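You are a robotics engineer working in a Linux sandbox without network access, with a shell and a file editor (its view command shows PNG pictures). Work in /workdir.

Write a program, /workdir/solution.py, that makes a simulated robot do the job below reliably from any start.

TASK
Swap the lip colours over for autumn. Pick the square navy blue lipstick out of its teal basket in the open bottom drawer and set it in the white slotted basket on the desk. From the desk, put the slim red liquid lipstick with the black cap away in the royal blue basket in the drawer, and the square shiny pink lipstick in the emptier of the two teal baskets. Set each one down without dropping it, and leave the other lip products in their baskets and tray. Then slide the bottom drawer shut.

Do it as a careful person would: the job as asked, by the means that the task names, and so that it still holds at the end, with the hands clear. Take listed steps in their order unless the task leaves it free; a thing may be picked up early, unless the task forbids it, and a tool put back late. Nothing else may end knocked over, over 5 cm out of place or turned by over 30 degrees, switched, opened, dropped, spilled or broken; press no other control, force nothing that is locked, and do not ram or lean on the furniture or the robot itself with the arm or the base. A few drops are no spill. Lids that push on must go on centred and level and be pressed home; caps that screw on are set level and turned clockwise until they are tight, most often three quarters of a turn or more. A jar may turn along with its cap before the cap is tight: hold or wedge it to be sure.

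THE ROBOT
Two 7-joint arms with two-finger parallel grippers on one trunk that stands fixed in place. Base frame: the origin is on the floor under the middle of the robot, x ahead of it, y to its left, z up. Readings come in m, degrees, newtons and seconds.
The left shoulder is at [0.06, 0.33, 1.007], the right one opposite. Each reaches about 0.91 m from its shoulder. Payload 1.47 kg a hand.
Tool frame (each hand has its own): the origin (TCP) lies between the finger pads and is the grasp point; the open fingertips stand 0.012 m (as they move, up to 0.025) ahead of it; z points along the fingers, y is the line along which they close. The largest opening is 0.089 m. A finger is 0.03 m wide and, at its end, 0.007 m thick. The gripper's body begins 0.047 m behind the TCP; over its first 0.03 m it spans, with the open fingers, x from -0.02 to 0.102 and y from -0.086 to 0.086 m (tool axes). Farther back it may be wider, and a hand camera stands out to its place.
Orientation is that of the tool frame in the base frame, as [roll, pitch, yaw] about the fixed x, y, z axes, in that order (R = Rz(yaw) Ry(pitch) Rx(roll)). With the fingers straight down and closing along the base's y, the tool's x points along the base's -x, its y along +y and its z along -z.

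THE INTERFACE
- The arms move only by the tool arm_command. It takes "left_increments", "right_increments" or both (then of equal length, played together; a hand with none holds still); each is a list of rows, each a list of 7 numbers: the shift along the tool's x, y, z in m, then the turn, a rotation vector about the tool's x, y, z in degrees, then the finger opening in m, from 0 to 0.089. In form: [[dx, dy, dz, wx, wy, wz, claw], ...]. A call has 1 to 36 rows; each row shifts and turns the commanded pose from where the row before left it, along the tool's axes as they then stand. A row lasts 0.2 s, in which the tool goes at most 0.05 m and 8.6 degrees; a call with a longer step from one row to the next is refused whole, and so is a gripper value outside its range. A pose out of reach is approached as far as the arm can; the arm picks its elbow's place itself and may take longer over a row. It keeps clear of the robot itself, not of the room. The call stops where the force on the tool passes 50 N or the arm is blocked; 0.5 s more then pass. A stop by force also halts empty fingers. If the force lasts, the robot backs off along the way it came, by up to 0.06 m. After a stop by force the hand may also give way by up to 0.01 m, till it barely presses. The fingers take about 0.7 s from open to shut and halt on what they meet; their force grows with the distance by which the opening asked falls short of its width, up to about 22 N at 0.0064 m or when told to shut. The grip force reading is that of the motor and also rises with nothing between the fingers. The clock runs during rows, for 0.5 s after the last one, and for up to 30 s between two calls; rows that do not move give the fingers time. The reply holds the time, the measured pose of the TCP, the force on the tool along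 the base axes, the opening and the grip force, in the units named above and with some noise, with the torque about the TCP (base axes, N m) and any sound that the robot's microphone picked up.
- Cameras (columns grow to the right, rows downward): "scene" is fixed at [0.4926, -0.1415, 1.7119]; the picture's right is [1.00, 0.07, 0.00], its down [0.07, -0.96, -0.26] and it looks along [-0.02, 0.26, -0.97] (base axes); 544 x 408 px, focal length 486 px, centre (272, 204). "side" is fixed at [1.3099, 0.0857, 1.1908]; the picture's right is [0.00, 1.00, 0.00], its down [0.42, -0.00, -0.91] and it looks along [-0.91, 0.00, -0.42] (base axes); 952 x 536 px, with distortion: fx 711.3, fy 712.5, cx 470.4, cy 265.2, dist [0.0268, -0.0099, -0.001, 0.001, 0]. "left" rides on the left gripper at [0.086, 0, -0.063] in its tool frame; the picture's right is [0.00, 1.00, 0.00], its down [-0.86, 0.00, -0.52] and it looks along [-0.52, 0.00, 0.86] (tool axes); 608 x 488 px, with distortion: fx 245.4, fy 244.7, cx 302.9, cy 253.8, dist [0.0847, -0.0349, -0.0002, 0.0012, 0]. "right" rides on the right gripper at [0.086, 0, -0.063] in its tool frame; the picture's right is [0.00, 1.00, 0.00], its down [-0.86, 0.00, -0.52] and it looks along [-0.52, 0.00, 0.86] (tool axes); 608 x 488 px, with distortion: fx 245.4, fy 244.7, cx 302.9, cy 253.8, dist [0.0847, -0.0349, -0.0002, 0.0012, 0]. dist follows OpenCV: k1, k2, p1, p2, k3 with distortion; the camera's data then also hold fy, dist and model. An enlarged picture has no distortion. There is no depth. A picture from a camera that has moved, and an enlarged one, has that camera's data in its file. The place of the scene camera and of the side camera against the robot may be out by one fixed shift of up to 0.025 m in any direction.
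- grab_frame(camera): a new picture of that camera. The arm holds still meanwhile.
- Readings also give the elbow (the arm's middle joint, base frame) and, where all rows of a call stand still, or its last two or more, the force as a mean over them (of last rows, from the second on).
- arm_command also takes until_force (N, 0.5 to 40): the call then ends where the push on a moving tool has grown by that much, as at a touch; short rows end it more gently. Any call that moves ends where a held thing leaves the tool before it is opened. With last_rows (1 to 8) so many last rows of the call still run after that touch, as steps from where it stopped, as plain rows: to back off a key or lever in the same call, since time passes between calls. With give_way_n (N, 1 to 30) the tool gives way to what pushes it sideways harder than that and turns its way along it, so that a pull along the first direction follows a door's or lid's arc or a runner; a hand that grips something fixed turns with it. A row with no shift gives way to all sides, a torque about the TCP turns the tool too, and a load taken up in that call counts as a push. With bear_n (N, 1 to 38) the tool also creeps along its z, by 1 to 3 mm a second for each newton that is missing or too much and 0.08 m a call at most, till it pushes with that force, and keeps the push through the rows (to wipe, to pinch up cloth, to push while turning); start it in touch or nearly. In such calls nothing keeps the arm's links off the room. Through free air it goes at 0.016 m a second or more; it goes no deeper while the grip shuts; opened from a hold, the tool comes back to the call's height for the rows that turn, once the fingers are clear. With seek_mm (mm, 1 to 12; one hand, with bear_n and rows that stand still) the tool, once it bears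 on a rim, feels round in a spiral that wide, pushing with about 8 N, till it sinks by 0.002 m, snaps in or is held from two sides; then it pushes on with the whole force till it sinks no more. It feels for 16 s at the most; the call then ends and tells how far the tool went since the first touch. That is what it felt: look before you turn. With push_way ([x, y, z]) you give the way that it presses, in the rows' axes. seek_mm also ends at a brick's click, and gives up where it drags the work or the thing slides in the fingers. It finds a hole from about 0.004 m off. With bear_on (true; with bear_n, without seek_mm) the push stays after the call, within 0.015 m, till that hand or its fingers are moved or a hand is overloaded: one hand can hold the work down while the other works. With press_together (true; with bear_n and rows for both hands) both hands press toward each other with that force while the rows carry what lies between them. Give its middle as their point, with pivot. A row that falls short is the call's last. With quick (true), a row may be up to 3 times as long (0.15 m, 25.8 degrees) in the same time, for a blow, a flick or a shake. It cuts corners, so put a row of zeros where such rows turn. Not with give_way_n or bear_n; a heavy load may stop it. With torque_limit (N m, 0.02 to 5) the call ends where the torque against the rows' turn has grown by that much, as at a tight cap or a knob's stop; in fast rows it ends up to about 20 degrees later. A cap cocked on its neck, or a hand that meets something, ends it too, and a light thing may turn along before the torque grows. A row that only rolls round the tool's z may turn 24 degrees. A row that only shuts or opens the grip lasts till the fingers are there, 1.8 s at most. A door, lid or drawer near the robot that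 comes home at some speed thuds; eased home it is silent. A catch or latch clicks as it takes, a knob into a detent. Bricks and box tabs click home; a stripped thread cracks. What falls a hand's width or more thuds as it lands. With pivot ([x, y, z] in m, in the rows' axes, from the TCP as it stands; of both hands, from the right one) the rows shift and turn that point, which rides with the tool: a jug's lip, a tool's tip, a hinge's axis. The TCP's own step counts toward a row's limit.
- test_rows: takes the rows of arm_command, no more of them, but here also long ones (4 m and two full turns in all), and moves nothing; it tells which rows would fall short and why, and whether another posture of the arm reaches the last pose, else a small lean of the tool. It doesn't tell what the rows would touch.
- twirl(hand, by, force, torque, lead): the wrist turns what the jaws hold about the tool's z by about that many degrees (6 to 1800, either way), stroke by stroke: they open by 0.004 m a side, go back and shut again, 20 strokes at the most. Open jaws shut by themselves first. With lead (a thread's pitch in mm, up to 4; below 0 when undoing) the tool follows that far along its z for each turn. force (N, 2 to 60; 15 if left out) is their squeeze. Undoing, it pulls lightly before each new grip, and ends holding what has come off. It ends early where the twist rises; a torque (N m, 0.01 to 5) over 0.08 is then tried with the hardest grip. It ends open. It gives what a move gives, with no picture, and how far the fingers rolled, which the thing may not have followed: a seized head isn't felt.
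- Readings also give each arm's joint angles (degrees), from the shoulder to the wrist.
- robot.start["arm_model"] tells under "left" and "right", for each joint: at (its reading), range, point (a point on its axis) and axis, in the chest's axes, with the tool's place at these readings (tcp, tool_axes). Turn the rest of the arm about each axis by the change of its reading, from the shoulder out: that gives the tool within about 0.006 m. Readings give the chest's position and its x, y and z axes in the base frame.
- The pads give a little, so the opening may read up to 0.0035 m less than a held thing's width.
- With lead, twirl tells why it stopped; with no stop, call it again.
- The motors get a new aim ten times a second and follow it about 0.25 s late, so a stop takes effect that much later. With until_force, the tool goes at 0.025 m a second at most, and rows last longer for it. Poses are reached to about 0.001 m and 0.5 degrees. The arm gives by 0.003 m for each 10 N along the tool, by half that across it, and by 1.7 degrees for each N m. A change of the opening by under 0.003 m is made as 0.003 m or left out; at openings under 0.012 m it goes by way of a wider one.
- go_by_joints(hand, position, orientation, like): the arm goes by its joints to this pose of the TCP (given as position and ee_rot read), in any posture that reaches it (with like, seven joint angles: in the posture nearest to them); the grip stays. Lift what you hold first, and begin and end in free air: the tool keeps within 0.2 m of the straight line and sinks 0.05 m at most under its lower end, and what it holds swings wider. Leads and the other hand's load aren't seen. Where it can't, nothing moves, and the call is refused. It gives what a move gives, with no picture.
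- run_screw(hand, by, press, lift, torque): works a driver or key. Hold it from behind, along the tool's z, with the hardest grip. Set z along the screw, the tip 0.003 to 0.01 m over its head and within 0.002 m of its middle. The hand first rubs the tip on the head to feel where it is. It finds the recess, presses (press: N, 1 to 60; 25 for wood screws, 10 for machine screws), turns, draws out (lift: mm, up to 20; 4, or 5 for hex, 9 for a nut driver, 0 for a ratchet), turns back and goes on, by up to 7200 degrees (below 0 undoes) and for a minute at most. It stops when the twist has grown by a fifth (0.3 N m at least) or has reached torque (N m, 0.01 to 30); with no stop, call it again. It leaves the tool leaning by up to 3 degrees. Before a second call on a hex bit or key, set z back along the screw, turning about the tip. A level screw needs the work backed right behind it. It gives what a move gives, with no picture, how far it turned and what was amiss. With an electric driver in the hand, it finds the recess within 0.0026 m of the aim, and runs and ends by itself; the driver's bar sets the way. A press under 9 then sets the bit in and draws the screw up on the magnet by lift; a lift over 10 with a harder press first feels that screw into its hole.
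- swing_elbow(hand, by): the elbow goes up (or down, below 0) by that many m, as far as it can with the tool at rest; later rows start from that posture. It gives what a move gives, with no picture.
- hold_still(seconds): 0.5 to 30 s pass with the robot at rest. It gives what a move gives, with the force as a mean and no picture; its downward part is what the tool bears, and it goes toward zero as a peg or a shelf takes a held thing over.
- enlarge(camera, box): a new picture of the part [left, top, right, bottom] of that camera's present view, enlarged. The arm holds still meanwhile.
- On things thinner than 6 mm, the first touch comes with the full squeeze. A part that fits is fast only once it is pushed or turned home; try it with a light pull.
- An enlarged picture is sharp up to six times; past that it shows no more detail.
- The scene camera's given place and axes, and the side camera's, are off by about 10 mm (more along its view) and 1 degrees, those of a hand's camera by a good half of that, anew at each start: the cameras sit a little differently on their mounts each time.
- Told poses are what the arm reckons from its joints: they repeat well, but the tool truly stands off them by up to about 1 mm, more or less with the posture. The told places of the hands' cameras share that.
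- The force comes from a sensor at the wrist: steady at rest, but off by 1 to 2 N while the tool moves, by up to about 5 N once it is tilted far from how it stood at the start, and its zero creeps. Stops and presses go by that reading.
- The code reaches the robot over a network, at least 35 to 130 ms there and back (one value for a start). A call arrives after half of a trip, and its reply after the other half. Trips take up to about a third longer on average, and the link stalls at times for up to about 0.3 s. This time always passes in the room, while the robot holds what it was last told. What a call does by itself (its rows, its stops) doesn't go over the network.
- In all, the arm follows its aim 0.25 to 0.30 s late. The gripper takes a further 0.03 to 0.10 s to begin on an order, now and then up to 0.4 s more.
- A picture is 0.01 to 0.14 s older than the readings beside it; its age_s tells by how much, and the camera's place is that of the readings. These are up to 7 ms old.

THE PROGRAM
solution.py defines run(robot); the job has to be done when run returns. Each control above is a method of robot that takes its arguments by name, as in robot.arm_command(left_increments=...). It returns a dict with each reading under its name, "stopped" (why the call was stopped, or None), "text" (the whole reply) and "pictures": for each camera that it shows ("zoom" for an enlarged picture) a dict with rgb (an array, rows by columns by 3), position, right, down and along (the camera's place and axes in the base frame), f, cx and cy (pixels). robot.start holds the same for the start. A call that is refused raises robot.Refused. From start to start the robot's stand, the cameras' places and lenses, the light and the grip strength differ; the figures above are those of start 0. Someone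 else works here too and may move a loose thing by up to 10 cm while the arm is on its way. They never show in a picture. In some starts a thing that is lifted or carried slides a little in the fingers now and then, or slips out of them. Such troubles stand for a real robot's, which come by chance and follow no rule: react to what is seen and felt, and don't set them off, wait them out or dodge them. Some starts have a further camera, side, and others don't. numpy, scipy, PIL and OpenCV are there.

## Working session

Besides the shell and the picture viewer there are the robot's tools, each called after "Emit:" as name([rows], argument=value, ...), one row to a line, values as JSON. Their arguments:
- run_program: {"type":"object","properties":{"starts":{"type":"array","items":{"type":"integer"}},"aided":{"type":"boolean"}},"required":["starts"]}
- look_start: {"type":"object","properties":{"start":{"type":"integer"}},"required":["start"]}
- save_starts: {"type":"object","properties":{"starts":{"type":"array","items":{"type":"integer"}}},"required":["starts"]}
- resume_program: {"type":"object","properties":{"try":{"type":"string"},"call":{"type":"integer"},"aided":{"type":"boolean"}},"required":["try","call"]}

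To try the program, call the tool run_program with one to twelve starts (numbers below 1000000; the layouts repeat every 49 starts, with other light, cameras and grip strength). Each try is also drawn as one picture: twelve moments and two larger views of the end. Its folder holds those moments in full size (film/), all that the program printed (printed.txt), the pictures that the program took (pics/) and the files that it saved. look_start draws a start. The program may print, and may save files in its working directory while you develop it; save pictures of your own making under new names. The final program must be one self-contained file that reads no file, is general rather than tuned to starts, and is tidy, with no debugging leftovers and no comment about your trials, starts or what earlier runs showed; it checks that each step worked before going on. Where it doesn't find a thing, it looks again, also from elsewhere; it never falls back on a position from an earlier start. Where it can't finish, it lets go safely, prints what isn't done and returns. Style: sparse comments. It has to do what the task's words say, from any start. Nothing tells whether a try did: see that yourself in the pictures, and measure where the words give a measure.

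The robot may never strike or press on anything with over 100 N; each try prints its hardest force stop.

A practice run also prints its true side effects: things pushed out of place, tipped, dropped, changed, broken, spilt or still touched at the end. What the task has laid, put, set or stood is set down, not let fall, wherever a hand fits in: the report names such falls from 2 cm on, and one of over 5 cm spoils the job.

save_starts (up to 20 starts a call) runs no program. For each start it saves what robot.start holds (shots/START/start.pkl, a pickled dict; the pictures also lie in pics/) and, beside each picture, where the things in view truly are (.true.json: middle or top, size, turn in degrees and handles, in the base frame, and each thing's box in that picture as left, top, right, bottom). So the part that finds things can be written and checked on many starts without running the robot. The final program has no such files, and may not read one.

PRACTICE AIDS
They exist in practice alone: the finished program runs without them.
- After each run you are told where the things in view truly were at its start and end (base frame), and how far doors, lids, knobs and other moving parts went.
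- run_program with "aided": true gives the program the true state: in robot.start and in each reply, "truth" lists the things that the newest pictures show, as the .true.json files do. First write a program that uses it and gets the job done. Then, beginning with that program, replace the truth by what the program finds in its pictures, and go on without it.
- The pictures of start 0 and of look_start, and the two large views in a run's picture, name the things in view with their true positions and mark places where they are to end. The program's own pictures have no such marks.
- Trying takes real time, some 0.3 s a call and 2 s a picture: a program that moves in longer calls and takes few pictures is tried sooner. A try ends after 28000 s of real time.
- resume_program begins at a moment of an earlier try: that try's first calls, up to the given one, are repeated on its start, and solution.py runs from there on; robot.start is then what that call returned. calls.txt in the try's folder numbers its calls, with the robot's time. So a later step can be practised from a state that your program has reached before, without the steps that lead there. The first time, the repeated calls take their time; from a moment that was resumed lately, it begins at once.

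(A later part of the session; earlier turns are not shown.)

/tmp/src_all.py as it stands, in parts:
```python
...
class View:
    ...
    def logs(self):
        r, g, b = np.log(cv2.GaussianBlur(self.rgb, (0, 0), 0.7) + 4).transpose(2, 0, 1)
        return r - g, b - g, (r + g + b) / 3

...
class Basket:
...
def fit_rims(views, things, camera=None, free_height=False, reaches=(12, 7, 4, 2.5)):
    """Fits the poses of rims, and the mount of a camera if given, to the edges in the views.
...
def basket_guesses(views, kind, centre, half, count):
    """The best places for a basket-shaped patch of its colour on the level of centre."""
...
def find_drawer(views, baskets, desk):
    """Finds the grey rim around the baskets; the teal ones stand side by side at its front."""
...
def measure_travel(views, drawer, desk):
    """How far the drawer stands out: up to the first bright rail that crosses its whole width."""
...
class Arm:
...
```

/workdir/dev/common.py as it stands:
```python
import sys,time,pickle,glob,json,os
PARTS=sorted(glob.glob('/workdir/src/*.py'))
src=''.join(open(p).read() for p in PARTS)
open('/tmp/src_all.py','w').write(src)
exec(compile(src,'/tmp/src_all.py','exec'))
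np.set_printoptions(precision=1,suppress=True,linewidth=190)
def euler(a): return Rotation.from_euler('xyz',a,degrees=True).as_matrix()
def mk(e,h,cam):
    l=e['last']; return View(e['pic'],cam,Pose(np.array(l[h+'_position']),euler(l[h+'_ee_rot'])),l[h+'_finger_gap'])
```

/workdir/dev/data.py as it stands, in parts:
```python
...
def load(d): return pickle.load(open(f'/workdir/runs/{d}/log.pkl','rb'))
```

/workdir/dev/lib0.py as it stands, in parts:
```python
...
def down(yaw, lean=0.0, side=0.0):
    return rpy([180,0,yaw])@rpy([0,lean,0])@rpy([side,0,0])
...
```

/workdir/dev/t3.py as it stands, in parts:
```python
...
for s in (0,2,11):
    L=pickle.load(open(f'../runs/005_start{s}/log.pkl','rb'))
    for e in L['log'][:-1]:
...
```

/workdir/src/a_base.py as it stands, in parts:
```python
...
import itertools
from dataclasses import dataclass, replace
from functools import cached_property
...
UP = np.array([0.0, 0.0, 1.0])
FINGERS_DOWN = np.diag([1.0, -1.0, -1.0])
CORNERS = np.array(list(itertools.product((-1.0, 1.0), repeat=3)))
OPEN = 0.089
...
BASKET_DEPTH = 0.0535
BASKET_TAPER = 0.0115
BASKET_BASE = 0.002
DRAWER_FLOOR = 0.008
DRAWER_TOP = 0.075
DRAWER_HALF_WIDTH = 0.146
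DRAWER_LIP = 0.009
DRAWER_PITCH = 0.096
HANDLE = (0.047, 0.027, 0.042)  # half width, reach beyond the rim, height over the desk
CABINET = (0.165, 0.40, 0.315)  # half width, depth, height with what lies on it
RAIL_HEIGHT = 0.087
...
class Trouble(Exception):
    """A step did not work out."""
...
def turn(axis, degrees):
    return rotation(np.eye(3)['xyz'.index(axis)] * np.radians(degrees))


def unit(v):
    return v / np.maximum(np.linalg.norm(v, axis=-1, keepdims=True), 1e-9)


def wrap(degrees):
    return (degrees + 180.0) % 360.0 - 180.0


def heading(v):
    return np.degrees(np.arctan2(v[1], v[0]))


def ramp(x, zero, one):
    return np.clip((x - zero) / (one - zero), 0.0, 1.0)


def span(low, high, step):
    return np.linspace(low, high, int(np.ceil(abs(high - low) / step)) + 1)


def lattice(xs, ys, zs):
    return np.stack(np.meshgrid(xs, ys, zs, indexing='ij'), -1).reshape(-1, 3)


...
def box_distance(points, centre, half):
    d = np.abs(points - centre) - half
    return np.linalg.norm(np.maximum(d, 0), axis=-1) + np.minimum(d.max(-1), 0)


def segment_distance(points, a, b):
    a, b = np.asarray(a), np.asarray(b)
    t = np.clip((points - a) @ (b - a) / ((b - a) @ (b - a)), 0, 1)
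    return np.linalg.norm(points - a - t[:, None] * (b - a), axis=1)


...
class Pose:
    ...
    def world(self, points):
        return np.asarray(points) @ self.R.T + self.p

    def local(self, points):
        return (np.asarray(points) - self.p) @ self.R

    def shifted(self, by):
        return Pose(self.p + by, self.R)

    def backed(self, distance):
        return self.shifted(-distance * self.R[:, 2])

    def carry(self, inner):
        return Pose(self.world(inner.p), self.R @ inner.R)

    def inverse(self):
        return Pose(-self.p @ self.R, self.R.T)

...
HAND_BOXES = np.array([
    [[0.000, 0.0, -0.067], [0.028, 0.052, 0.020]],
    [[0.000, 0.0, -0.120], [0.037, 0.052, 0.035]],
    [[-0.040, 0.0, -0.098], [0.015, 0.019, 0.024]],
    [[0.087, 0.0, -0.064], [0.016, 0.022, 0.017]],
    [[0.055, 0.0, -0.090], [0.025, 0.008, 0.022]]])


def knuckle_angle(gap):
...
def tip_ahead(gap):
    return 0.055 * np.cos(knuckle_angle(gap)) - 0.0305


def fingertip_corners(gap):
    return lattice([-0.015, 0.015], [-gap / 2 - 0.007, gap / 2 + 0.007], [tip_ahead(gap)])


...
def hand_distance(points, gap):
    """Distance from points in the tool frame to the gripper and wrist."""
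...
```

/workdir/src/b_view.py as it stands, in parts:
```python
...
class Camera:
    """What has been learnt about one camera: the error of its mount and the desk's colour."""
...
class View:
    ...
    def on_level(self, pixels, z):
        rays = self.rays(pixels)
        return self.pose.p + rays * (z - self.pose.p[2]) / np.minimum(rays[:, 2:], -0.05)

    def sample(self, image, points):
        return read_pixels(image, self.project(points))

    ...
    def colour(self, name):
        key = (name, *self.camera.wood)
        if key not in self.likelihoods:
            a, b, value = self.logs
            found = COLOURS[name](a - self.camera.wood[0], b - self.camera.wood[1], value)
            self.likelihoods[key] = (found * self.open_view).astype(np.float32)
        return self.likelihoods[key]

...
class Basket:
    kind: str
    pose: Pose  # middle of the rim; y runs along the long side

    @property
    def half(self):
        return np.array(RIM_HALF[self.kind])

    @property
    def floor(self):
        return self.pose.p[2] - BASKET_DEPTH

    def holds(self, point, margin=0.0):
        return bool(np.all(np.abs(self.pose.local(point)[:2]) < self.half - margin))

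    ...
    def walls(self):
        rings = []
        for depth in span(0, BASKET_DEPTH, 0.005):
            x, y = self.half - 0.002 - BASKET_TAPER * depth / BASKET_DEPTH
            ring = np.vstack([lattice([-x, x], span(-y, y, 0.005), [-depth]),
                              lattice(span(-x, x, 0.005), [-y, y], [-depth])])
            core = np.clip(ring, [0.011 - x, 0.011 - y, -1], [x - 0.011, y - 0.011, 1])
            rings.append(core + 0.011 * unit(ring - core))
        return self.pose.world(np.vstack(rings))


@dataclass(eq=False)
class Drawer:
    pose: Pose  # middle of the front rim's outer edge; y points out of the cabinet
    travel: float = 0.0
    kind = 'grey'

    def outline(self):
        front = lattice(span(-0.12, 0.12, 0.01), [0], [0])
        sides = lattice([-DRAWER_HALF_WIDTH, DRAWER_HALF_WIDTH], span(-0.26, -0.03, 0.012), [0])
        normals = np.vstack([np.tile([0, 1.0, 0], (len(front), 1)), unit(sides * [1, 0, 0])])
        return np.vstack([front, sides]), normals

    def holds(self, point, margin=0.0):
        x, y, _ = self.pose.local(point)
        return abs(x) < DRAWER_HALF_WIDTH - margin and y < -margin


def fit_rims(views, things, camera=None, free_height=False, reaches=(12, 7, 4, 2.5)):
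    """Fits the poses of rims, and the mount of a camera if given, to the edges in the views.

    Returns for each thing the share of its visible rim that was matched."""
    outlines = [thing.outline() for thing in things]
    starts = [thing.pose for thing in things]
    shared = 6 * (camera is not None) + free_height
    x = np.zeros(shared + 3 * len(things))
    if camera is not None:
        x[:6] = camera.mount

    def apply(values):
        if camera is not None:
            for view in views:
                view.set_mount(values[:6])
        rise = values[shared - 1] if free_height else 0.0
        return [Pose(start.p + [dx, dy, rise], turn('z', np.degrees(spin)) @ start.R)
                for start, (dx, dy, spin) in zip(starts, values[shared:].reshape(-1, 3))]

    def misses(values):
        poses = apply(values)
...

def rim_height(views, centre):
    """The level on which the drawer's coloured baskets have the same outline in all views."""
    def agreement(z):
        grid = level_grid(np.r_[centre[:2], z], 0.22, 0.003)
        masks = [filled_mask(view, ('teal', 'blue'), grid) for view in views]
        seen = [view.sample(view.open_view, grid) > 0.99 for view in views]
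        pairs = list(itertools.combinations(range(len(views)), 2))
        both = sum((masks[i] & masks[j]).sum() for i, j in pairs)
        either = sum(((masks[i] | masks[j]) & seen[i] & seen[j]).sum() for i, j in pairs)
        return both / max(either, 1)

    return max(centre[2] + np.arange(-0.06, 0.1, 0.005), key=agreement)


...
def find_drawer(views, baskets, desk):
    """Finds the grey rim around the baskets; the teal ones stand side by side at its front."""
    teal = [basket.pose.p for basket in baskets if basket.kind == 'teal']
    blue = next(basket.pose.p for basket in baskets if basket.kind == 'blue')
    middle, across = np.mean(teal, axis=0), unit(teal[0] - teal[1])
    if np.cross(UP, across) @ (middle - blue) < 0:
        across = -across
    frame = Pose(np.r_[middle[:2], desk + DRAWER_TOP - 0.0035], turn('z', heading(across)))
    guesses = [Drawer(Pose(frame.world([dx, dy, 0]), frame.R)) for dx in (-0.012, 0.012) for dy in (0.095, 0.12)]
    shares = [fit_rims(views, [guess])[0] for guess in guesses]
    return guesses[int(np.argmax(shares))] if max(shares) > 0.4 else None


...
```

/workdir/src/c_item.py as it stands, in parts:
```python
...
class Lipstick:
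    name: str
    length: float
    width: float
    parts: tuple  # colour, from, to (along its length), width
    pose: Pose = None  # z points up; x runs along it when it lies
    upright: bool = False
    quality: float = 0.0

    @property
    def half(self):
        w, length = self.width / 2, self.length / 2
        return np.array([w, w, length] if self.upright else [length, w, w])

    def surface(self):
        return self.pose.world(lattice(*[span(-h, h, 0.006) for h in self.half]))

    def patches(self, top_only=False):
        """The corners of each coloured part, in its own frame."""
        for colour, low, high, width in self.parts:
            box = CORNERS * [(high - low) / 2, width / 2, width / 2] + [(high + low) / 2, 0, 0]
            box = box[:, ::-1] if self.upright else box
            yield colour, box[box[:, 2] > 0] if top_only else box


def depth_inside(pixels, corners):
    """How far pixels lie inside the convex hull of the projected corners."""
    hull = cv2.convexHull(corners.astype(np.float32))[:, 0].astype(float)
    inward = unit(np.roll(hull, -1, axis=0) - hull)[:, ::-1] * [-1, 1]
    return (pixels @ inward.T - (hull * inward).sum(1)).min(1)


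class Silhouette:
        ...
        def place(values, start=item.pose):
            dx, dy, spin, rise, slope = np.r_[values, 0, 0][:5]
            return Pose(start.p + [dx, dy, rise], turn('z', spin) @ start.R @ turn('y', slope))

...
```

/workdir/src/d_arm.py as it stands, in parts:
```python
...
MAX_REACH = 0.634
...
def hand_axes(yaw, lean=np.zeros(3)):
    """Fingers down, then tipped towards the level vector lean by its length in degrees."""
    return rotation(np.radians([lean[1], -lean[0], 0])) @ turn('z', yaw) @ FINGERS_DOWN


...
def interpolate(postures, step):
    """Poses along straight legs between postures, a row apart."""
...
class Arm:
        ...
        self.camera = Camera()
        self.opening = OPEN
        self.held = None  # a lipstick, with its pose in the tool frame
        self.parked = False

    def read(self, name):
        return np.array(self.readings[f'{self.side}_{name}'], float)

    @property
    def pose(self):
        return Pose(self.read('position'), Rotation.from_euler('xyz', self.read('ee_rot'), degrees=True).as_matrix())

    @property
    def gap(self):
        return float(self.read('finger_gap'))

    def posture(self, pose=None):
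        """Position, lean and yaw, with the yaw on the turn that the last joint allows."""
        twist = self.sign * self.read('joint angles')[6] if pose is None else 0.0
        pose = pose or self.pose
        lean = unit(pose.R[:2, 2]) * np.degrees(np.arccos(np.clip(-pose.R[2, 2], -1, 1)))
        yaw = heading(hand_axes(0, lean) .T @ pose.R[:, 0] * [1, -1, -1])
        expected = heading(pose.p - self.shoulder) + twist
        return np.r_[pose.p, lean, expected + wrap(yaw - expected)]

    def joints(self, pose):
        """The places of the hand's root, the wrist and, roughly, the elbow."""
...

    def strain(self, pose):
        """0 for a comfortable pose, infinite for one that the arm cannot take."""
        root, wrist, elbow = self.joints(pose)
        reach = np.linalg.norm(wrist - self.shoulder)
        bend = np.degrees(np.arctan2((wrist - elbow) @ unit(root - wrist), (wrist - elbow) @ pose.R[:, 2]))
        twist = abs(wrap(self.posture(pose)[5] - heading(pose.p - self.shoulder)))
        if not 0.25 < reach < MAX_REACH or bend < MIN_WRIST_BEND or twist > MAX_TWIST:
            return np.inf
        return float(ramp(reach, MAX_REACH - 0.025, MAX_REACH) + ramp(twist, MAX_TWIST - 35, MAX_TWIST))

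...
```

```bash
cd /workdir; python - <<'E'
s=open('/workdir/src/d_arm.py').read()
s=s.replace("yaw = heading(hand_axes(0, lean) .T @ pose.R[:, 0] * [1, -1, -1])","yaw = -heading(pose.R[:, 0] @ hand_axes(0, lean))")
open('/workdir/src/d_arm.py','w').write(s)

s=open('/workdir/src/b_view.py').read()
s=s.replace('''    pose: Pose  # middle of the rim; y runs along the long side
''','''    pose: Pose  # middle of the rim; y runs along the long side
    contents: np.ndarray = field(default_factory=lambda: np.zeros((0, 3)))  # in its own frame
''')
s=s.replace('''        return self.pose.world(np.vstack(rings))

''','''        return self.pose.world(np.vstack(rings))

    def survey(self, views):
        """Notes the parts of the floor that lie covered; returns the share that is bare."""
        x, y = self.half - BASKET_TAPER - 0.006
        cells = lattice(span(-x, x, 0.004), span(-y, y, 0.004), [0.006 - BASKET_DEPTH])
        points, bare, seen = self.pose.world(cells), 0, 0
        for view in views:
            eye = self.pose.local(view.pose.p)
            entry = cells + (eye - cells) * cells[:, 2:] / (cells[:, 2:] - eye[2])
            inside = np.all(np.abs(entry[:, :2]) < self.half - 0.005, axis=1)
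            seen += inside * view.sample(view.open_view, points)
            bare += inside * view.sample(view.colour(self.kind), points)
        covered = bare < 0.4 * seen
        self.contents = cells[covered] + UP * (LAYER - 0.006)
        return 1 - covered.sum() / max((seen > 0).sum(), 1)

''')
s=s.replace('''        return abs(x) < DRAWER_HALF_WIDTH - margin and y < -margin
''','''        return abs(x) < DRAWER_HALF_WIDTH - margin and y < -margin

    def walls(self):
        inner, ys = DRAWER_HALF_WIDTH - DRAWER_LIP - 0.002, span(-self.travel, 0, 0.006)
        half, reach, height = HANDLE
        return self.pose.world(np.vstack([
            lattice([-DRAWER_HALF_WIDTH, -inner, inner, DRAWER_HALF_WIDTH], ys, [RIM_BEAD]),
            lattice(span(-inner, inner, 0.006), [-DRAWER_LIP, 0], [RIM_BEAD]),
            lattice(span(-half, half, 0.006), [0.01, reach], [height + RIM_BEAD - DRAWER_TOP])]))

    def cabinet(self, margin=0.008):
        """Points a margin outside the cabinet and the handles of its other drawers."""
        half, depth, height = np.array(CABINET) + margin
        grip, reach, level = HANDLE
        back = span(-depth, margin, 0.025)
        points = np.vstack([
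            lattice(span(-half, half, 0.015), [margin], span(RAIL_HEIGHT + margin, height, 0.015)),
            lattice([-half, half], back, span(0, height, 0.025)),
            lattice(span(-half, half, 0.025), back, [height]),
            lattice(span(-grip - margin, grip + margin, 0.008), [reach + margin],
                    [level + k * DRAWER_PITCH + dz for k in (1, 2) for dz in (-margin, margin)])])
        return self.pose.world(points - [0, self.travel, DRAWER_TOP - RIM_BEAD])
''')
s=s.replace("desk + DRAWER_TOP - 0.0035]","desk + DRAWER_TOP - RIM_BEAD]")
s=s.replace('''def rim_height(''','''def rough_baskets(views):
    """Where the sight lines to the largest teal and blue patches come together, or None."""
    sightings = {'teal': [], 'blue': []}
    for view, kind in itertools.product(views, sightings):
        mask = cv2.morphologyEx((view.colour(kind) > 0.5).astype(np.uint8), cv2.MORPH_CLOSE, np.ones((9, 9)))
        _, _, stats, centres = cv2.connectedComponentsWithStats(mask)
        areas = stats[1:, cv2.CC_STAT_AREA]
        if areas.max(initial=0) > 600:
            sightings[kind].append((view, centres[1 + areas.argmax()]))
    if len(sightings['teal']) < 2 or not sightings['blue']:
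        return None

    def meeting(z):
        groups = [np.vstack([view.on_level(pixel, z) for view, pixel in seen]) for seen in sightings.values()]
        middles = [np.median(group, axis=0) for group in groups]
        misses = np.concatenate([np.linalg.norm(group - middle, axis=1) for group, middle in zip(groups, middles)])
        return np.minimum(misses, 0.08).mean(), middles

    miss, (teal, blue) = min(map(meeting, np.arange(0.55, 0.95, 0.005)), key=lambda found: found[0])
    return (teal, blue) if miss < 0.045 and 0.08 < np.linalg.norm(teal - blue) < 0.25 else None


def rim_height(''')
open('/workdir/src/b_view.py','w').write(s)

s=open('/workdir/src/a_base.py').read()
s=s.replace("from dataclasses import dataclass, replace","from dataclasses import dataclass, field, replace")
s=s.replace("DRAWER_FLOOR = 0.008\n","LAYER = 0.018  # of lip products lying in a basket\nDRAWER_FLOOR = 0.008\n")
s=s.replace("DRAWER_LIP = 0.009\n","DRAWER_LIP = 0.009\nRIM_BEAD = 0.0035\n")
open('/workdir/src/a_base.py','w').write(s)

s=open('/workdir/src/c_item.py').read()
s=s.replace('''    pose: Pose = None  # z''','''    holds: tuple  # where along its length it may be gripped when it lies, best first
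    pose: Pose = None  # z''')
s=s.replace('''    def surface(self):
        return self.pose.world(lattice(*[span(-h, h, 0.006) for h in self.half]))
''','''    @property
    def bottom(self):
        return self.pose.world(CORNERS * self.half)[:, 2].min()

    def surface(self):
        return self.pose.world(lattice(*[span(-h, h, 0.008) for h in self.half]))
''')
s=s.replace('''def depth_inside(''','''NAVY = Lipstick('navy lipstick', 0.066, 0.02, (('navy', -0.033, 0.033, 0.02),), (0, 0.01, -0.01))
PINK = Lipstick('pink lipstick', 0.065, 0.02, (('pink', -0.0325, 0.0325, 0.02),), (0, 0.01, -0.01))
RED = Lipstick('red liquid lipstick', 0.1155, 0.015,
               (('red', -0.014, 0.054, 0.01), ('black', -0.0578, -0.0145, 0.015)), (0.004, 0.013, 0.022))


def depth_inside(''',1)
open('/workdir/src/c_item.py','w').write(s)
E
cat > src/e_plan.py <<'E'
# ---------------------------------------------------------------- planning

HOVER = 0.14  # height of the tool over the desk between baskets
TIP_CLEARANCE = 0.0015


@dataclass
class Room:
    desk: float
    drawer: Drawer
    baskets: list = field(default_factory=list)
    loose: dict = field(default_factory=dict)  # lipsticks by name, where last seen

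    def basket_at(self, point):
        return next((basket for basket in self.baskets if basket.holds(point)), None)

    def obstacles(self, ignore=None, level=0.0):
        """Points on all that stands in the way, but for a lipstick and the basket contents below level."""
        points = [self.drawer.walls(), self.drawer.cabinet(), self.fence()]
        for basket in self.baskets:
            contents = basket.pose.world(basket.contents)
            keep = contents[:, 2] > level + 0.006
            if ignore is not None and ignore.pose is not None:
                keep &= box_distance(ignore.pose.local(contents), 0, ignore.half + [0, 0, 0.01]) > 0.006
            points += [basket.walls(), contents[keep]]
        points += [item.surface() for name, item in self.loose.items() if ignore is None or name != ignore.name]
        return np.vstack(points)

    def fence(self):
        """The desk beyond the drawer is crowded with tall things, so the hands stay out of it."""
        frame = self.drawer.pose
        beyond = (DRAWER_HALF_WIDTH + 0.05) * np.sign(frame.R[0, 0])
        return frame.world(lattice([beyond], span(-self.drawer.travel, -0.07, 0.02), span(-0.06, 0.24, 0.02)))

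    def clearance(self, arm, tool, gap, obstacles):
        """The least distance of the hand and the forearm from the obstacles and the desk."""
        points = tool.local(obstacles)
        near = points[np.all(np.abs(points - [0.02, 0, -0.13]) < [0.12, 0.11, 0.2], axis=1)]
        root, wrist, elbow = arm.joints(tool)
        tall = obstacles[obstacles[:, 2] > self.desk + 0.15]
        return min(hand_distance(near, gap).min(initial=0.035),
                   tool.world(HAND_CORNERS)[:, 2].min() - self.desk,
                   segment_distance(tall, root, wrist).min() - 0.055,
                   segment_distance(tall, wrist, elbow + [0, 0.05 * arm.sign, 0]).min() - 0.055)

    def approach(self, tool):
        """The poses by which the hand comes down to tool: over it, just short of it, there."""
        short = tool.backed(0.02)
        return [short.shifted(UP * max(self.desk + HOVER - short.p[2], 0.03)), short, tool]

    def approach_cost(self, arm, tool, gap, obstacles, bound):
        over, short, _ = self.approach(tool)
        strain, worst = max(arm.strain(tool), arm.strain(over)), 0.0
        for pose in (tool, short, short.shifted((over.p - short.p) / 2), over):
            if strain + worst >= bound:
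                return np.inf
            worst = max(worst, crowding(self.clearance(arm, pose, gap, obstacles)))
        return strain + worst

    def route(self, arm, goal):
        """Postures that take the hand and its load to goal, as low as it can go with room to spare."""
        obstacles = self.obstacles()
        tree = cKDTree(obstacles)

        def room_at(pose):
            free = self.clearance(arm, pose, arm.gap, obstacles)
            if arm.held is not None:
                free = min(free, tree.query(pose.world(arm.held.surface()))[0].min())
            return free

        start, end = arm.posture(), arm.posture(goal)
        wanted, routes = min(0.02, room_at(arm.pose), room_at(goal)) - 0.003, []
        for height, out in itertools.product((0.0, 0.17, 0.24, 0.32, 0.42), (0.0, 0.06, 0.14)):
            ends = [posture.copy() for posture in (start, end)]
            for posture in ends:
                posture[2] = max(posture[2], self.desk + height)
                posture[:3] += out * self.drawer.pose.R[:, 1]
            postures = [end] if height == out == 0 else ends + [end]
            poses = interpolate([start] + postures, 0.02)
            if max(arm.extent(pose) for pose in poses) < max(MAX_REACH + 0.008, arm.extent(arm.pose)):
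                routes.append((min(map(room_at, poses)), postures))
                if routes[-1][0] >= wanted:
                    return postures
        free, postures = max(routes, key=lambda route: route[0], default=(0, None))
        if free < 0.004:
            raise Trouble(f'the {arm.side} arm has no free way')
        return postures

    def viewpoint(self, arm, target, twist, distance, lean=0.0):
        """A pose, near the one asked for, from which the hand points at target."""
        away, obstacles = unit((target - arm.shoulder) * [1, 1, 0]), self.obstacles()
        changes = itertools.product((0, 10, -10, 20, 30, 40), (0, 12, 24, 36), (0, 25, -25, 50, -50), (0, 0.05))
        for outward, inward, spin, back in sorted(changes, key=lambda c: abs(c[0]) + c[1] + abs(c[2]) + 400 * c[3]):
            axes = hand_axes(heading(away) + twist + spin, (lean + outward) * away - inward * self.drawer.pose.R[:, 1])
            pose = Pose(target, axes).backed(distance + back)
            if arm.strain(pose) < 1.6 and self.clearance(arm, pose, OPEN, obstacles) > 0.03:
                return pose
        raise Trouble(f'the {arm.side} hand cannot get a view')


@dataclass
class Contact:
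    """How a hand meets a lipstick, to take it or to set it down."""
    arm: Arm
    tool: Pose
    opening: float
    held: Lipstick  # with its pose in the tool frame
    cost: float


def crowding(clearance):
    if clearance < 0.001:
        return np.inf
    return float(12 * ramp(clearance, 0.008, 0.001) ** 2 + ramp(clearance, 0.02, 0.001))


def cheapest(options, further_cost, bound=np.inf):
    """The option whose own cost and further_cost(option, room left under the best) add up to least."""
    best = None
    for option in sorted(options, key=lambda option: option.cost):
        if option.cost >= bound:
            break
        total = option.cost + further_cost(option, bound - option.cost)
        if total < bound:
            best, bound = replace(option, cost=total), total
    return best


def grips(arm, item):
    frame = turn('z', heading(item.pose.R[:, 0]))
    if item.upright:
        ways = itertools.product((0, 90, 180, 270), (0,), (0,), (0, 10, -10, 20, -20))
    else:
        ways = itertools.product((0, 180), item.holds, (0, 7, -7, 14, -14, 21, -21), (0, 10, -10, 20, -20, 28, -28))
    for (spin, along, roll, pitch), play in itertools.product(ways, (0.024, 0.016, 0.01)):
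        axes = frame @ turn('z', spin) @ turn('x', roll) @ turn('y', pitch) @ FINGERS_DOWN
        anchor = item.pose.world([along, 0, 0])
        if item.upright:
            tool = Pose(anchor + UP * 0.006, axes).backed(tip_ahead(item.width) - 0.018)
            depth = 0.012
        else:
            lowest = (fingertip_corners(item.width + play) @ axes[2]).min()
            ahead = (item.width / 2 + lowest - TIP_CLEARANCE) / axes[2, 2]
            tool = Pose(anchor, axes).backed(ahead)
            depth = tip_ahead(item.width) - ahead + 0.008 * np.tan(np.radians(abs(pitch)))
        if depth > 0.002:
            # The closing fingers roll it square to their pads.
            squared = Pose(item.pose.p, frame @ turn('z', spin) @ turn('x', roll) @ turn('z', -spin) @ frame.T @ item.pose.R)
            cost = ((roll / 14) ** 2 + (pitch / 16) ** 2 + 3 * ramp(depth, 0.006, 0.002) + 2 * ramp(play, 0.022, 0.01) ** 2
                    + 30 * abs(along - item.holds[0]) * (not item.upright))
            yield Contact(arm, tool, item.width + play, replace(item, pose=tool.inverse().carry(squared)), cost)


def resting_places(room, item, basket):
    """Lipstick poses in a basket, or on the desk without one, each with a cost and the obstacles there."""
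    if basket is None:
        frame = Pose(np.r_[room.drawer.pose.world([0, 0.12, 0])[:2], room.desk], room.drawer.pose.R)
        spots, solid, soft = lattice(span(-0.1, 0.1, 0.025), span(-0.03, 0.06, 0.03), [0]), room.obstacles(), []
    else:
        frame = Pose(np.r_[basket.pose.p[:2], basket.floor], basket.pose.R)
        spots = lattice(np.arange(-4, 5) * 0.008, np.arange(-5, 6) * 0.009, [0])
        solid, soft = basket.walls(), basket.pose.world(basket.contents)
    solid, soft = cKDTree(solid), cKDTree(np.vstack([np.reshape(soft, (-1, 3))[:, :2], [9, 9]]))
    angles = np.arange(0, 360, 15.0) if item.length < 0.08 or basket is None else (0, 8, -8, 180, 172, 188)
    body, places = replace(item, pose=Pose(np.zeros(3), np.eye(3))).surface(), []
    for angle, spot in itertools.product(angles, spots):
        pose = frame.carry(Pose(spot + UP * item.half[2], turn('z', 90 + angle)))
        aside = soft.query(pose.world(body)[:, :2])[0].min()
        on_top = aside < 0.006
        if on_top and item.upright:
            continue
        pose = pose.shifted(UP * LAYER * on_top)
        free = solid.query(pose.world(body))[0].min()
        if free > 0.005 and (basket is None or all(basket.holds(p) for p in pose.world(CORNERS * item.half))):
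            cost = 3 * ramp(free, 0.016, 0.005) ** 2 + 20 * np.linalg.norm(spot) + 0.3 * abs(np.sin(np.radians(angle)))
            places.append((cost + (4 if on_top else 3 * ramp(aside, 0.018, 0.006)), pose, on_top))
    places.sort(key=lambda place: place[0])
    obstacles = {on_top: room.obstacles(level=frame.p[2] + LAYER * on_top) for on_top in (False, True)}
    return [(cost - places[0][0], pose, obstacles[bool(on_top)]) for cost, pose, on_top in places[:400]]


def plan_set_down(room, arm, held, places, bound=30.0, near=None):
    opening, best, mount = held.width + 0.01, None, held.pose.inverse()
    for cost, pose, obstacles in places:
        if cost >= bound:
            break
        for roll in (0,) if held.upright else (0, 8, -8, 16, -16):
            tool = Pose(pose.p, pose.R @ turn('x', roll)).carry(mount)
            total = cost + (roll / 10) ** 2 + (0 if near is None else 0.6 * (not near.near(tool, 1, 10)))
            if total < bound:
                total += room.approach_cost(arm, tool, opening, obstacles, bound - total)
            if total < bound:
                best, bound = Contact(arm, tool, opening, held, total), total
    return best


def plan_pick(room, arms, item, basket):
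    """The best grip, by any of the arms, with which the lipstick can also be set down."""
    obstacles = room.obstacles(item, item.bottom)
    places, onward = resting_places(replace(room, loose={k: v for k, v in room.loose.items() if k != item.name}), item, basket), {}

    def further_cost(grip, bound):
        cost = room.approach_cost(grip.arm, grip.tool, grip.opening, obstacles, bound)
        if cost >= bound:
            return np.inf
        key = (grip.arm.side, *np.round(grip.held.pose.R[:, 0], 2), *np.round(grip.held.pose.R[:, 2], 2),
               round(grip.held.pose.p[0] / 0.004))
        if key not in onward:
            set_down = plan_set_down(room, grip.arm, grip.held, places, bound)
            onward[key] = set_down.cost if set_down else np.inf
        return cost + onward[key]

    options = [replace(grip, cost=grip.cost + 1.5 * arm.parked) for arm in arms for grip in grips(arm, item)]
    return cheapest(options, further_cost, 30.0)


def plan_push(room, arms):
    """A hand and its pose with shut fingertips against the drawer's front, beside the handle."""
    drawer = room.drawer
    across, out = drawer.pose.R[:, 0], drawer.pose.R[:, 1]
    shut = replace(room, drawer=Drawer(drawer.pose.shifted(-drawer.travel * out)), baskets=[
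        basket for basket in room.baskets if not drawer.holds(basket.pose.p)])
    at_first, at_last, options = room.obstacles(), shut.obstacles(), []
    for arm, x, lean, aside, spin in itertools.product(
            arms, (-0.1, -0.085, 0.085, 0.1), (35, 42, 50), (0, 12, -12, 24, -24), (0, 90, 180, 270)):
        axes = hand_axes(heading(out) + spin, aside * across - lean * out)
        tips = fingertip_corners(0.0) @ axes.T
        leading = tips[tips @ out < (tips @ out).min() + 0.001].mean(0)
        spot = np.r_[drawer.pose.world([x, -DRAWER_LIP, 0])[:2], room.desk + HANDLE[2]]
        cost = (aside / 20) ** 2 + (lean - 35) / 15 + 10 * abs(x) + 0.5 * (spin % 180 != 0) + 1.5 * arm.parked
        options.append(Contact(arm, Pose(spot - leading, axes), 0.0, None, cost))

    def further_cost(push, bound):
        before, end = push.tool.shifted(0.025 * out), push.tool.shifted(-drawer.travel * out)
        strain = max(push.arm.strain(pose) for pose in (room.approach(before)[0], before, end))
        if strain >= bound:
            return np.inf
        return strain + max(crowding(room.clearance(push.arm, end, 0.0, at_last)),
                            room.approach_cost(push.arm, before, 0.0, at_first, bound))

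    return cheapest(options, further_cost, 30.0)


E
python - <<'E'
s=open('/workdir/src/a_base.py').read()
s=s.replace('''    [[0.055, 0.0, -0.090], [0.025, 0.008, 0.022]]])
''','''    [[0.055, 0.0, -0.090], [0.025, 0.008, 0.022]]])
HAND_CORNERS = (HAND_BOXES[:, None, 0] + CORNERS * HAND_BOXES[:, None, 1]).reshape(-1, 3)
''')
open('/workdir/src/a_base.py','w').write(s)
s=open('/workdir/src/d_arm.py').read()
s=s.replace('''    def strain(self''','''    def extent(self, pose):
        return np.linalg.norm(self.joints(pose)[1] - self.shoulder)

    def strain(self''')
open('/workdir/src/d_arm.py','w').write(s)
E
cat > dev/t5.py <<'E'
exec(open('/workdir/dev/common.py').read())
bad=0
for s in sorted(os.listdir('../shots'),key=int):
    S=pickle.load(open(f'../shots/{s}/start.pkl','rb'))
    T=json.load(open(f'../shots/{s}/pics/000_scene.true.json'))['things']
    D=np.array([t for t in T if t['name']=='lip drawer'][0]['centre'])*[1,1,0]
    for drop in ('','side'):
        r=rough_baskets([View(p,Camera()) for c,p in S['pictures'].items() if c!=drop])
        if r is None: print(s,drop,None); continue
        t,b=r; e=(t-D-[-.04,.09,.78])*1000; a=heading(t-b)-90
        if np.abs(e).max()>22 or abs(a)>17: print(s,drop,e,round(a))
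E
cd dev; python t5.py
```

```text
7 side [ 10.5 -32.7 -35. ] -9
24 side [ 30.9 -12.  -25. ] -13
25 side [-22.6   7.5  25. ] -1
29 side [ 25.4   9.4 -35. ] -10
33  [ 20.  -26.3  -5. ] -15
34 side [ 10.9 -31.2 -30. ] -8
40 side [  5.  -10.7 -25. ] -7
44 side [14.3 26.1 -5. ] -11
51  [ -5.7 -26.1  10. ] -10
1000 side [-17.4  14.4  25. ] -7
```

```bash
cd /workdir; cat > dev/t6.py <<'E'
exec(open('/workdir/dev/common.py').read())
def desc(c,D):
    if c is None: return None
    q=c.arm.posture(c.tool)
    return f"{c.arm.side} cost {c.cost:.2f} p {((q[:3]-D)*1000).round()} lean {q[3:5].round()} yaw {q[5]:.0f} tw {wrap(q[5]-heading(c.tool.p-c.arm.shoulder)):.0f} ext {c.arm.extent(c.tool):.3f} open {c.opening:.3f}"+(f" hold {(c.held.pose.p*1000).round()}" if c.held else '')
for s in (0,1,2,3,11):
    L=pickle.load(open(f'../runs/005_start{s}/log.pkl','rb')); D=L['D']*[1,1,0]
    h,sub='left',[0,1,2,4]
    cam=Camera(); A=[mk(e,h,cam) for e in L['log'] if e['cam']==h]; V=[A[k] for k in sub]
    z=rim_height(V,D+[-0.02,0.05,0.75]); c=np.r_[D[:2]+[-0.02,0.05],z]
    B=basket_guesses(V,'teal',c,0.25,2)+basket_guesses(V,'blue',c,0.25,1)
    B.sort(key=lambda b:(b.kind!='teal',b.pose.p[0]))
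    sh=fit_rims(V,B,cam,True,(16,10,5,3,2.5))
    desk=B[0].floor-0.01
    P=D+lattice(span(-.14,.14,.005),span(.23,.5,.005),[desk])
    cam.wood=np.median(np.vstack([np.c_[v.sample(v.logs[0],P),v.sample(v.logs[1],P)][v.sample(v.open_view,P)>0.99] for v in V]),0)
    dr=find_drawer(V,B,desk); dr.travel=measure_travel(V,dr,desk)
    print(s,D,[round(b.survey(V),2) for b in B])
    W=Basket('white',Pose(D+[0.12,0.383,desk+0.0555],turn('z',90)))
    navy=replace(NAVY,pose=Pose(D+[-0.096,0.069,0.74],turn('z',73)))
    red=replace(RED,pose=Pose(D+[-0.09,0.3253,0.7275],turn('z',90)))
    pink=replace(PINK,pose=Pose(D+[-0.02,0.343,0.7525],turn('z',0)),upright=True)
    room=Room(desk,dr,B+[W],{i.name:i for i in(red,pink)})
    rd=dict(L['start']); arms=[Arm(None,h,rd) for h in('left','right')]; arms[1].parked=True
    for it,b in((navy,W),(red,B[2]),(pink,B[0])):
        t=time.time()
        if it is pink:
            cw=B[0].pose.world(B[0].contents); B[0].contents=B[0].contents[box_distance(navy.pose.local(cw),0,navy.half+[0,0,.01])>0.008]
        g=plan_pick(room,arms,it,b)
        print('  ',it.name,desc(g,D),round(time.time()-t,1), g and round(room.clearance(g.arm,g.tool,g.opening,room.obstacles(it,it.bottom)),4))
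        room.loose.pop(it.name,None)
        if g:
            pl=resting_places(room,it,b); d=plan_set_down(room,g.arm,g.held,pl)
            print('       ->',desc(d,D),'item',((d.tool.carry(g.held.pose).p-D)*1000).round(),round(heading(d.tool.carry(g.held.pose).R[:,0])),len(pl))
    t=time.time(); print('   push',desc(plan_push(room,arms),D),round(time.time()-t,1))
E
cd dev; python t6.py
```

```text
0 [ 0.6 -0.1  0. ] [np.float64(0.68), np.float64(0.12), np.float64(0.32)]
   navy lipstick left cost 12.71 p [-87.  89. 762.] lean [-14. -25.] yaw -105 tw -70 ext 0.483 open 0.030 hold [ 9. -0. 30.] 3.1 0.0045
       -> left cost 1.15 p [120. 405. 755.] lean [ -0. -28.] yaw -90 tw -89 ext 0.594 open 0.030 hold [ 9. -0. 30.] item [120. 383. 732.] 90 400
   red liquid lipstick left cost 4.33 p [-90. 355. 749.] lean [ -0. -20.] yaw 90 tw 97 ext 0.375 open 0.039 hold [-21.   0.  30.] 4.7 0.009
       -> left cost 0.76 p [-56. -33. 777.] lean [ -0. -20.] yaw 89 tw 132 ext 0.531 open 0.025 hold [-21.   0.  30.] item [-56. -62. 756.] 89 46
   pink lipstick left cost 0.18 p [-20. 343. 765.] lean [0. 0.] yaw -90 tw -82 ext 0.449 open 0.044 hold [ 0.  0. 12.] 1.0 0.0236
       -> left cost 0.18 p [-68.  92. 775.] lean [0. 0.] yaw 1 tw 35 ext 0.496 open 0.030 hold [ 0.  0. 12.] item [-68.  92. 763.] 91 400
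   push left cost 2.75 p [-81. 214. 770.] lean [  0. -42.] yaw 90 tw 114 ext 0.388 open 0.000 0.2
1 [ 0.6 -0.2  0. ] [np.float64(0.68), np.float64(0.12), np.float64(0.31)]
   navy lipstick left cost 12.46 p [-87.  89. 762.] lean [-14. -25.] yaw -105 tw -59 ext 0.488 open 0.030 hold [ 9.  0. 30.] 3.6 0.0046
       -> left cost 1.15 p [120. 361. 755.] lean [ 0. 28.] yaw 90 tw 104 ext 0.592 open 0.030 hold [ 9.  0. 30.] item [120. 383. 732.] -90 400
   red liquid lipstick left cost 5.17 p [-90. 355. 749.] lean [ -0. -20.] yaw 90 tw 112 ext 0.332 open 0.039 hold [-21.   0.  30.] 5.2 0.009
       -> left cost 1.42 p [-60. -34. 777.] lean [ -3. -20.] yaw 81 tw 133 ext 0.567 open 0.025 hold [-21.   0.  30.] item [-64. -63. 756.] 81 46
   pink lipstick left cost 0.18 p [-20. 343. 765.] lean [0. 0.] yaw -90 tw -70 ext 0.424 open 0.044 hold [ 0.  0. 12.] 1.0 0.0236
       -> left cost 0.18 p [-68.  92. 775.] lean [0. 0.] yaw 1 tw 46 ext 0.521 open 0.030 hold [ 0.  0. 12.] item [-68.  92. 763.] 91 400
   push right cost 3.71 p [-78. 214. 771.] lean [ 12. -42.] yaw 90 tw 49 ext 0.571 open 0.000 0.3
2 [ 0.7 -0.2  0. ] [np.float64(0.67), np.float64(0.12), np.float64(0.29)]
   navy lipstick left cost 13.38 p [-87.  89. 762.] lean [-14. -25.] yaw -105 tw -68 ext 0.616 open 0.030 hold [ 9. -0. 30.] 2.9 0.004
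       -> left cost 0.49 p [ 98. 383. 754.] lean [28. -0.] yaw -0 tw 10 ext 0.572 open 0.030 hold [ 9. -0. 30.] item [120. 383. 731.] 180 400
   red liquid lipstick left cost 8.08 p [-90. 359. 749.] lean [ -0. -28.] yaw 90 tw 106 ext 0.477 open 0.039 hold [-19.   0.  35.] 8.3 0.012
       -> left cost 2.58 p [-57. -28. 776.] lean [  7. -28.] yaw 88 tw 130 ext 0.629 open 0.025 hold [-19.   0.  35.] item [-54. -62. 755.] 90 46
   pink lipstick left cost 0.60 p [-20. 344. 765.] lean [ -0. -10.] yaw -90 tw -75 ext 0.557 open 0.044 hold [-1.  0. 12.] 1.3 0.0219
       -> left cost 0.20 p [-68.  92. 774.] lean [10.  0.] yaw 2 tw 38 ext 0.601 open 0.030 hold [-1.  0. 12.] item [-67.  92. 762.] 92 400
   push left cost 4.20 p [-83. 214. 770.] lean [ 12. -42.] yaw 90 tw 119 ext 0.463 open 0.000 0.2
3 [ 0.6 -0.2  0. ] [np.float64(0.66), np.float64(0.11), np.float64(0.31)]
   navy lipstick left cost 12.44 p [-87.  81. 762.] lean [-16.  -6.] yaw -106 tw -62 ext 0.588 open 0.030 hold [10.  0. 25.] 3.5 0.0035
       -> left cost 0.16 p [106. 383. 754.] lean [10.  0.] yaw 0 tw 11 ext 0.542 open 0.030 hold [10.  0. 25.] item [120. 383. 731.] 180 400
   red liquid lipstick left cost 4.61 p [-90. 355. 749.] lean [ -0. -20.] yaw 90 tw 109 ext 0.381 open 0.039 hold [-21.   0.  30.] 3.7 0.009
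       -> left cost 0.92 p [-55. -33. 776.] lean [ -0. -20.] yaw 89 tw 137 ext 0.597 open 0.025 hold [-21.   0.  30.] item [-56. -63. 755.] 89 46
   pink lipstick left cost 0.24 p [-20. 343. 765.] lean [0. 0.] yaw -90 tw -72 ext 0.471 open 0.044 hold [ 0.  0. 12.] 1.0 0.0242
       -> left cost 0.24 p [-75.  92. 774.] lean [0. 0.] yaw 1 tw 43 ext 0.551 open 0.030 hold [ 0.  0. 12.] item [-75.  92. 762.] 91 400
   push right cost 4.30 p [-100.  213.  772.] lean [ 12. -35.] yaw 90 tw 51 ext 0.564 open 0.000 0.3
11 [ 0.6 -0.2  0. ] [np.float64(0.68), np.float64(0.12), np.float64(0.27)]
   navy lipstick left cost 12.10 p [-87.  81. 762.] lean [-16.  -6.] yaw -106 tw -56 ext 0.583 open 0.030 hold [10.  0. 25.] 3.5 0.0037
       -> left cost 0.16 p [106. 383. 756.] lean [10.  0.] yaw -0 tw 17 ext 0.507 open 0.030 hold [10.  0. 25.] item [120. 383. 733.] 180 400
   red liquid lipstick right cost 5.14 p [-90. 355. 749.] lean [ -0. -20.] yaw 90 tw 42 ext 0.596 open 0.039 hold [-21.   0.  30.] 5.4 0.009
       -> right cost 0.00 p [-56. -35. 777.] lean [ -0. -20.] yaw 89 tw 81 ext 0.384 open 0.025 hold [-21.   0.  30.] item [-57. -64. 756.] 89 46
   pink lipstick left cost 0.18 p [-20. 343. 765.] lean [0. 0.] yaw -90 tw -65 ext 0.443 open 0.044 hold [ 0.  0. 12.] 0.9 0.0232
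       -> left cost 0.18 p [-68.  91. 776.] lean [0. 0.] yaw 1 tw 49 ext 0.557 open 0.030 hold [ 0.  0. 12.] item [-68.  91. 763.] 91 400
   push right cost 3.29 p [-82. 212. 770.] lean [  0. -42.] yaw 90 tw 53 ext 0.561 open 0.000 0.2
```

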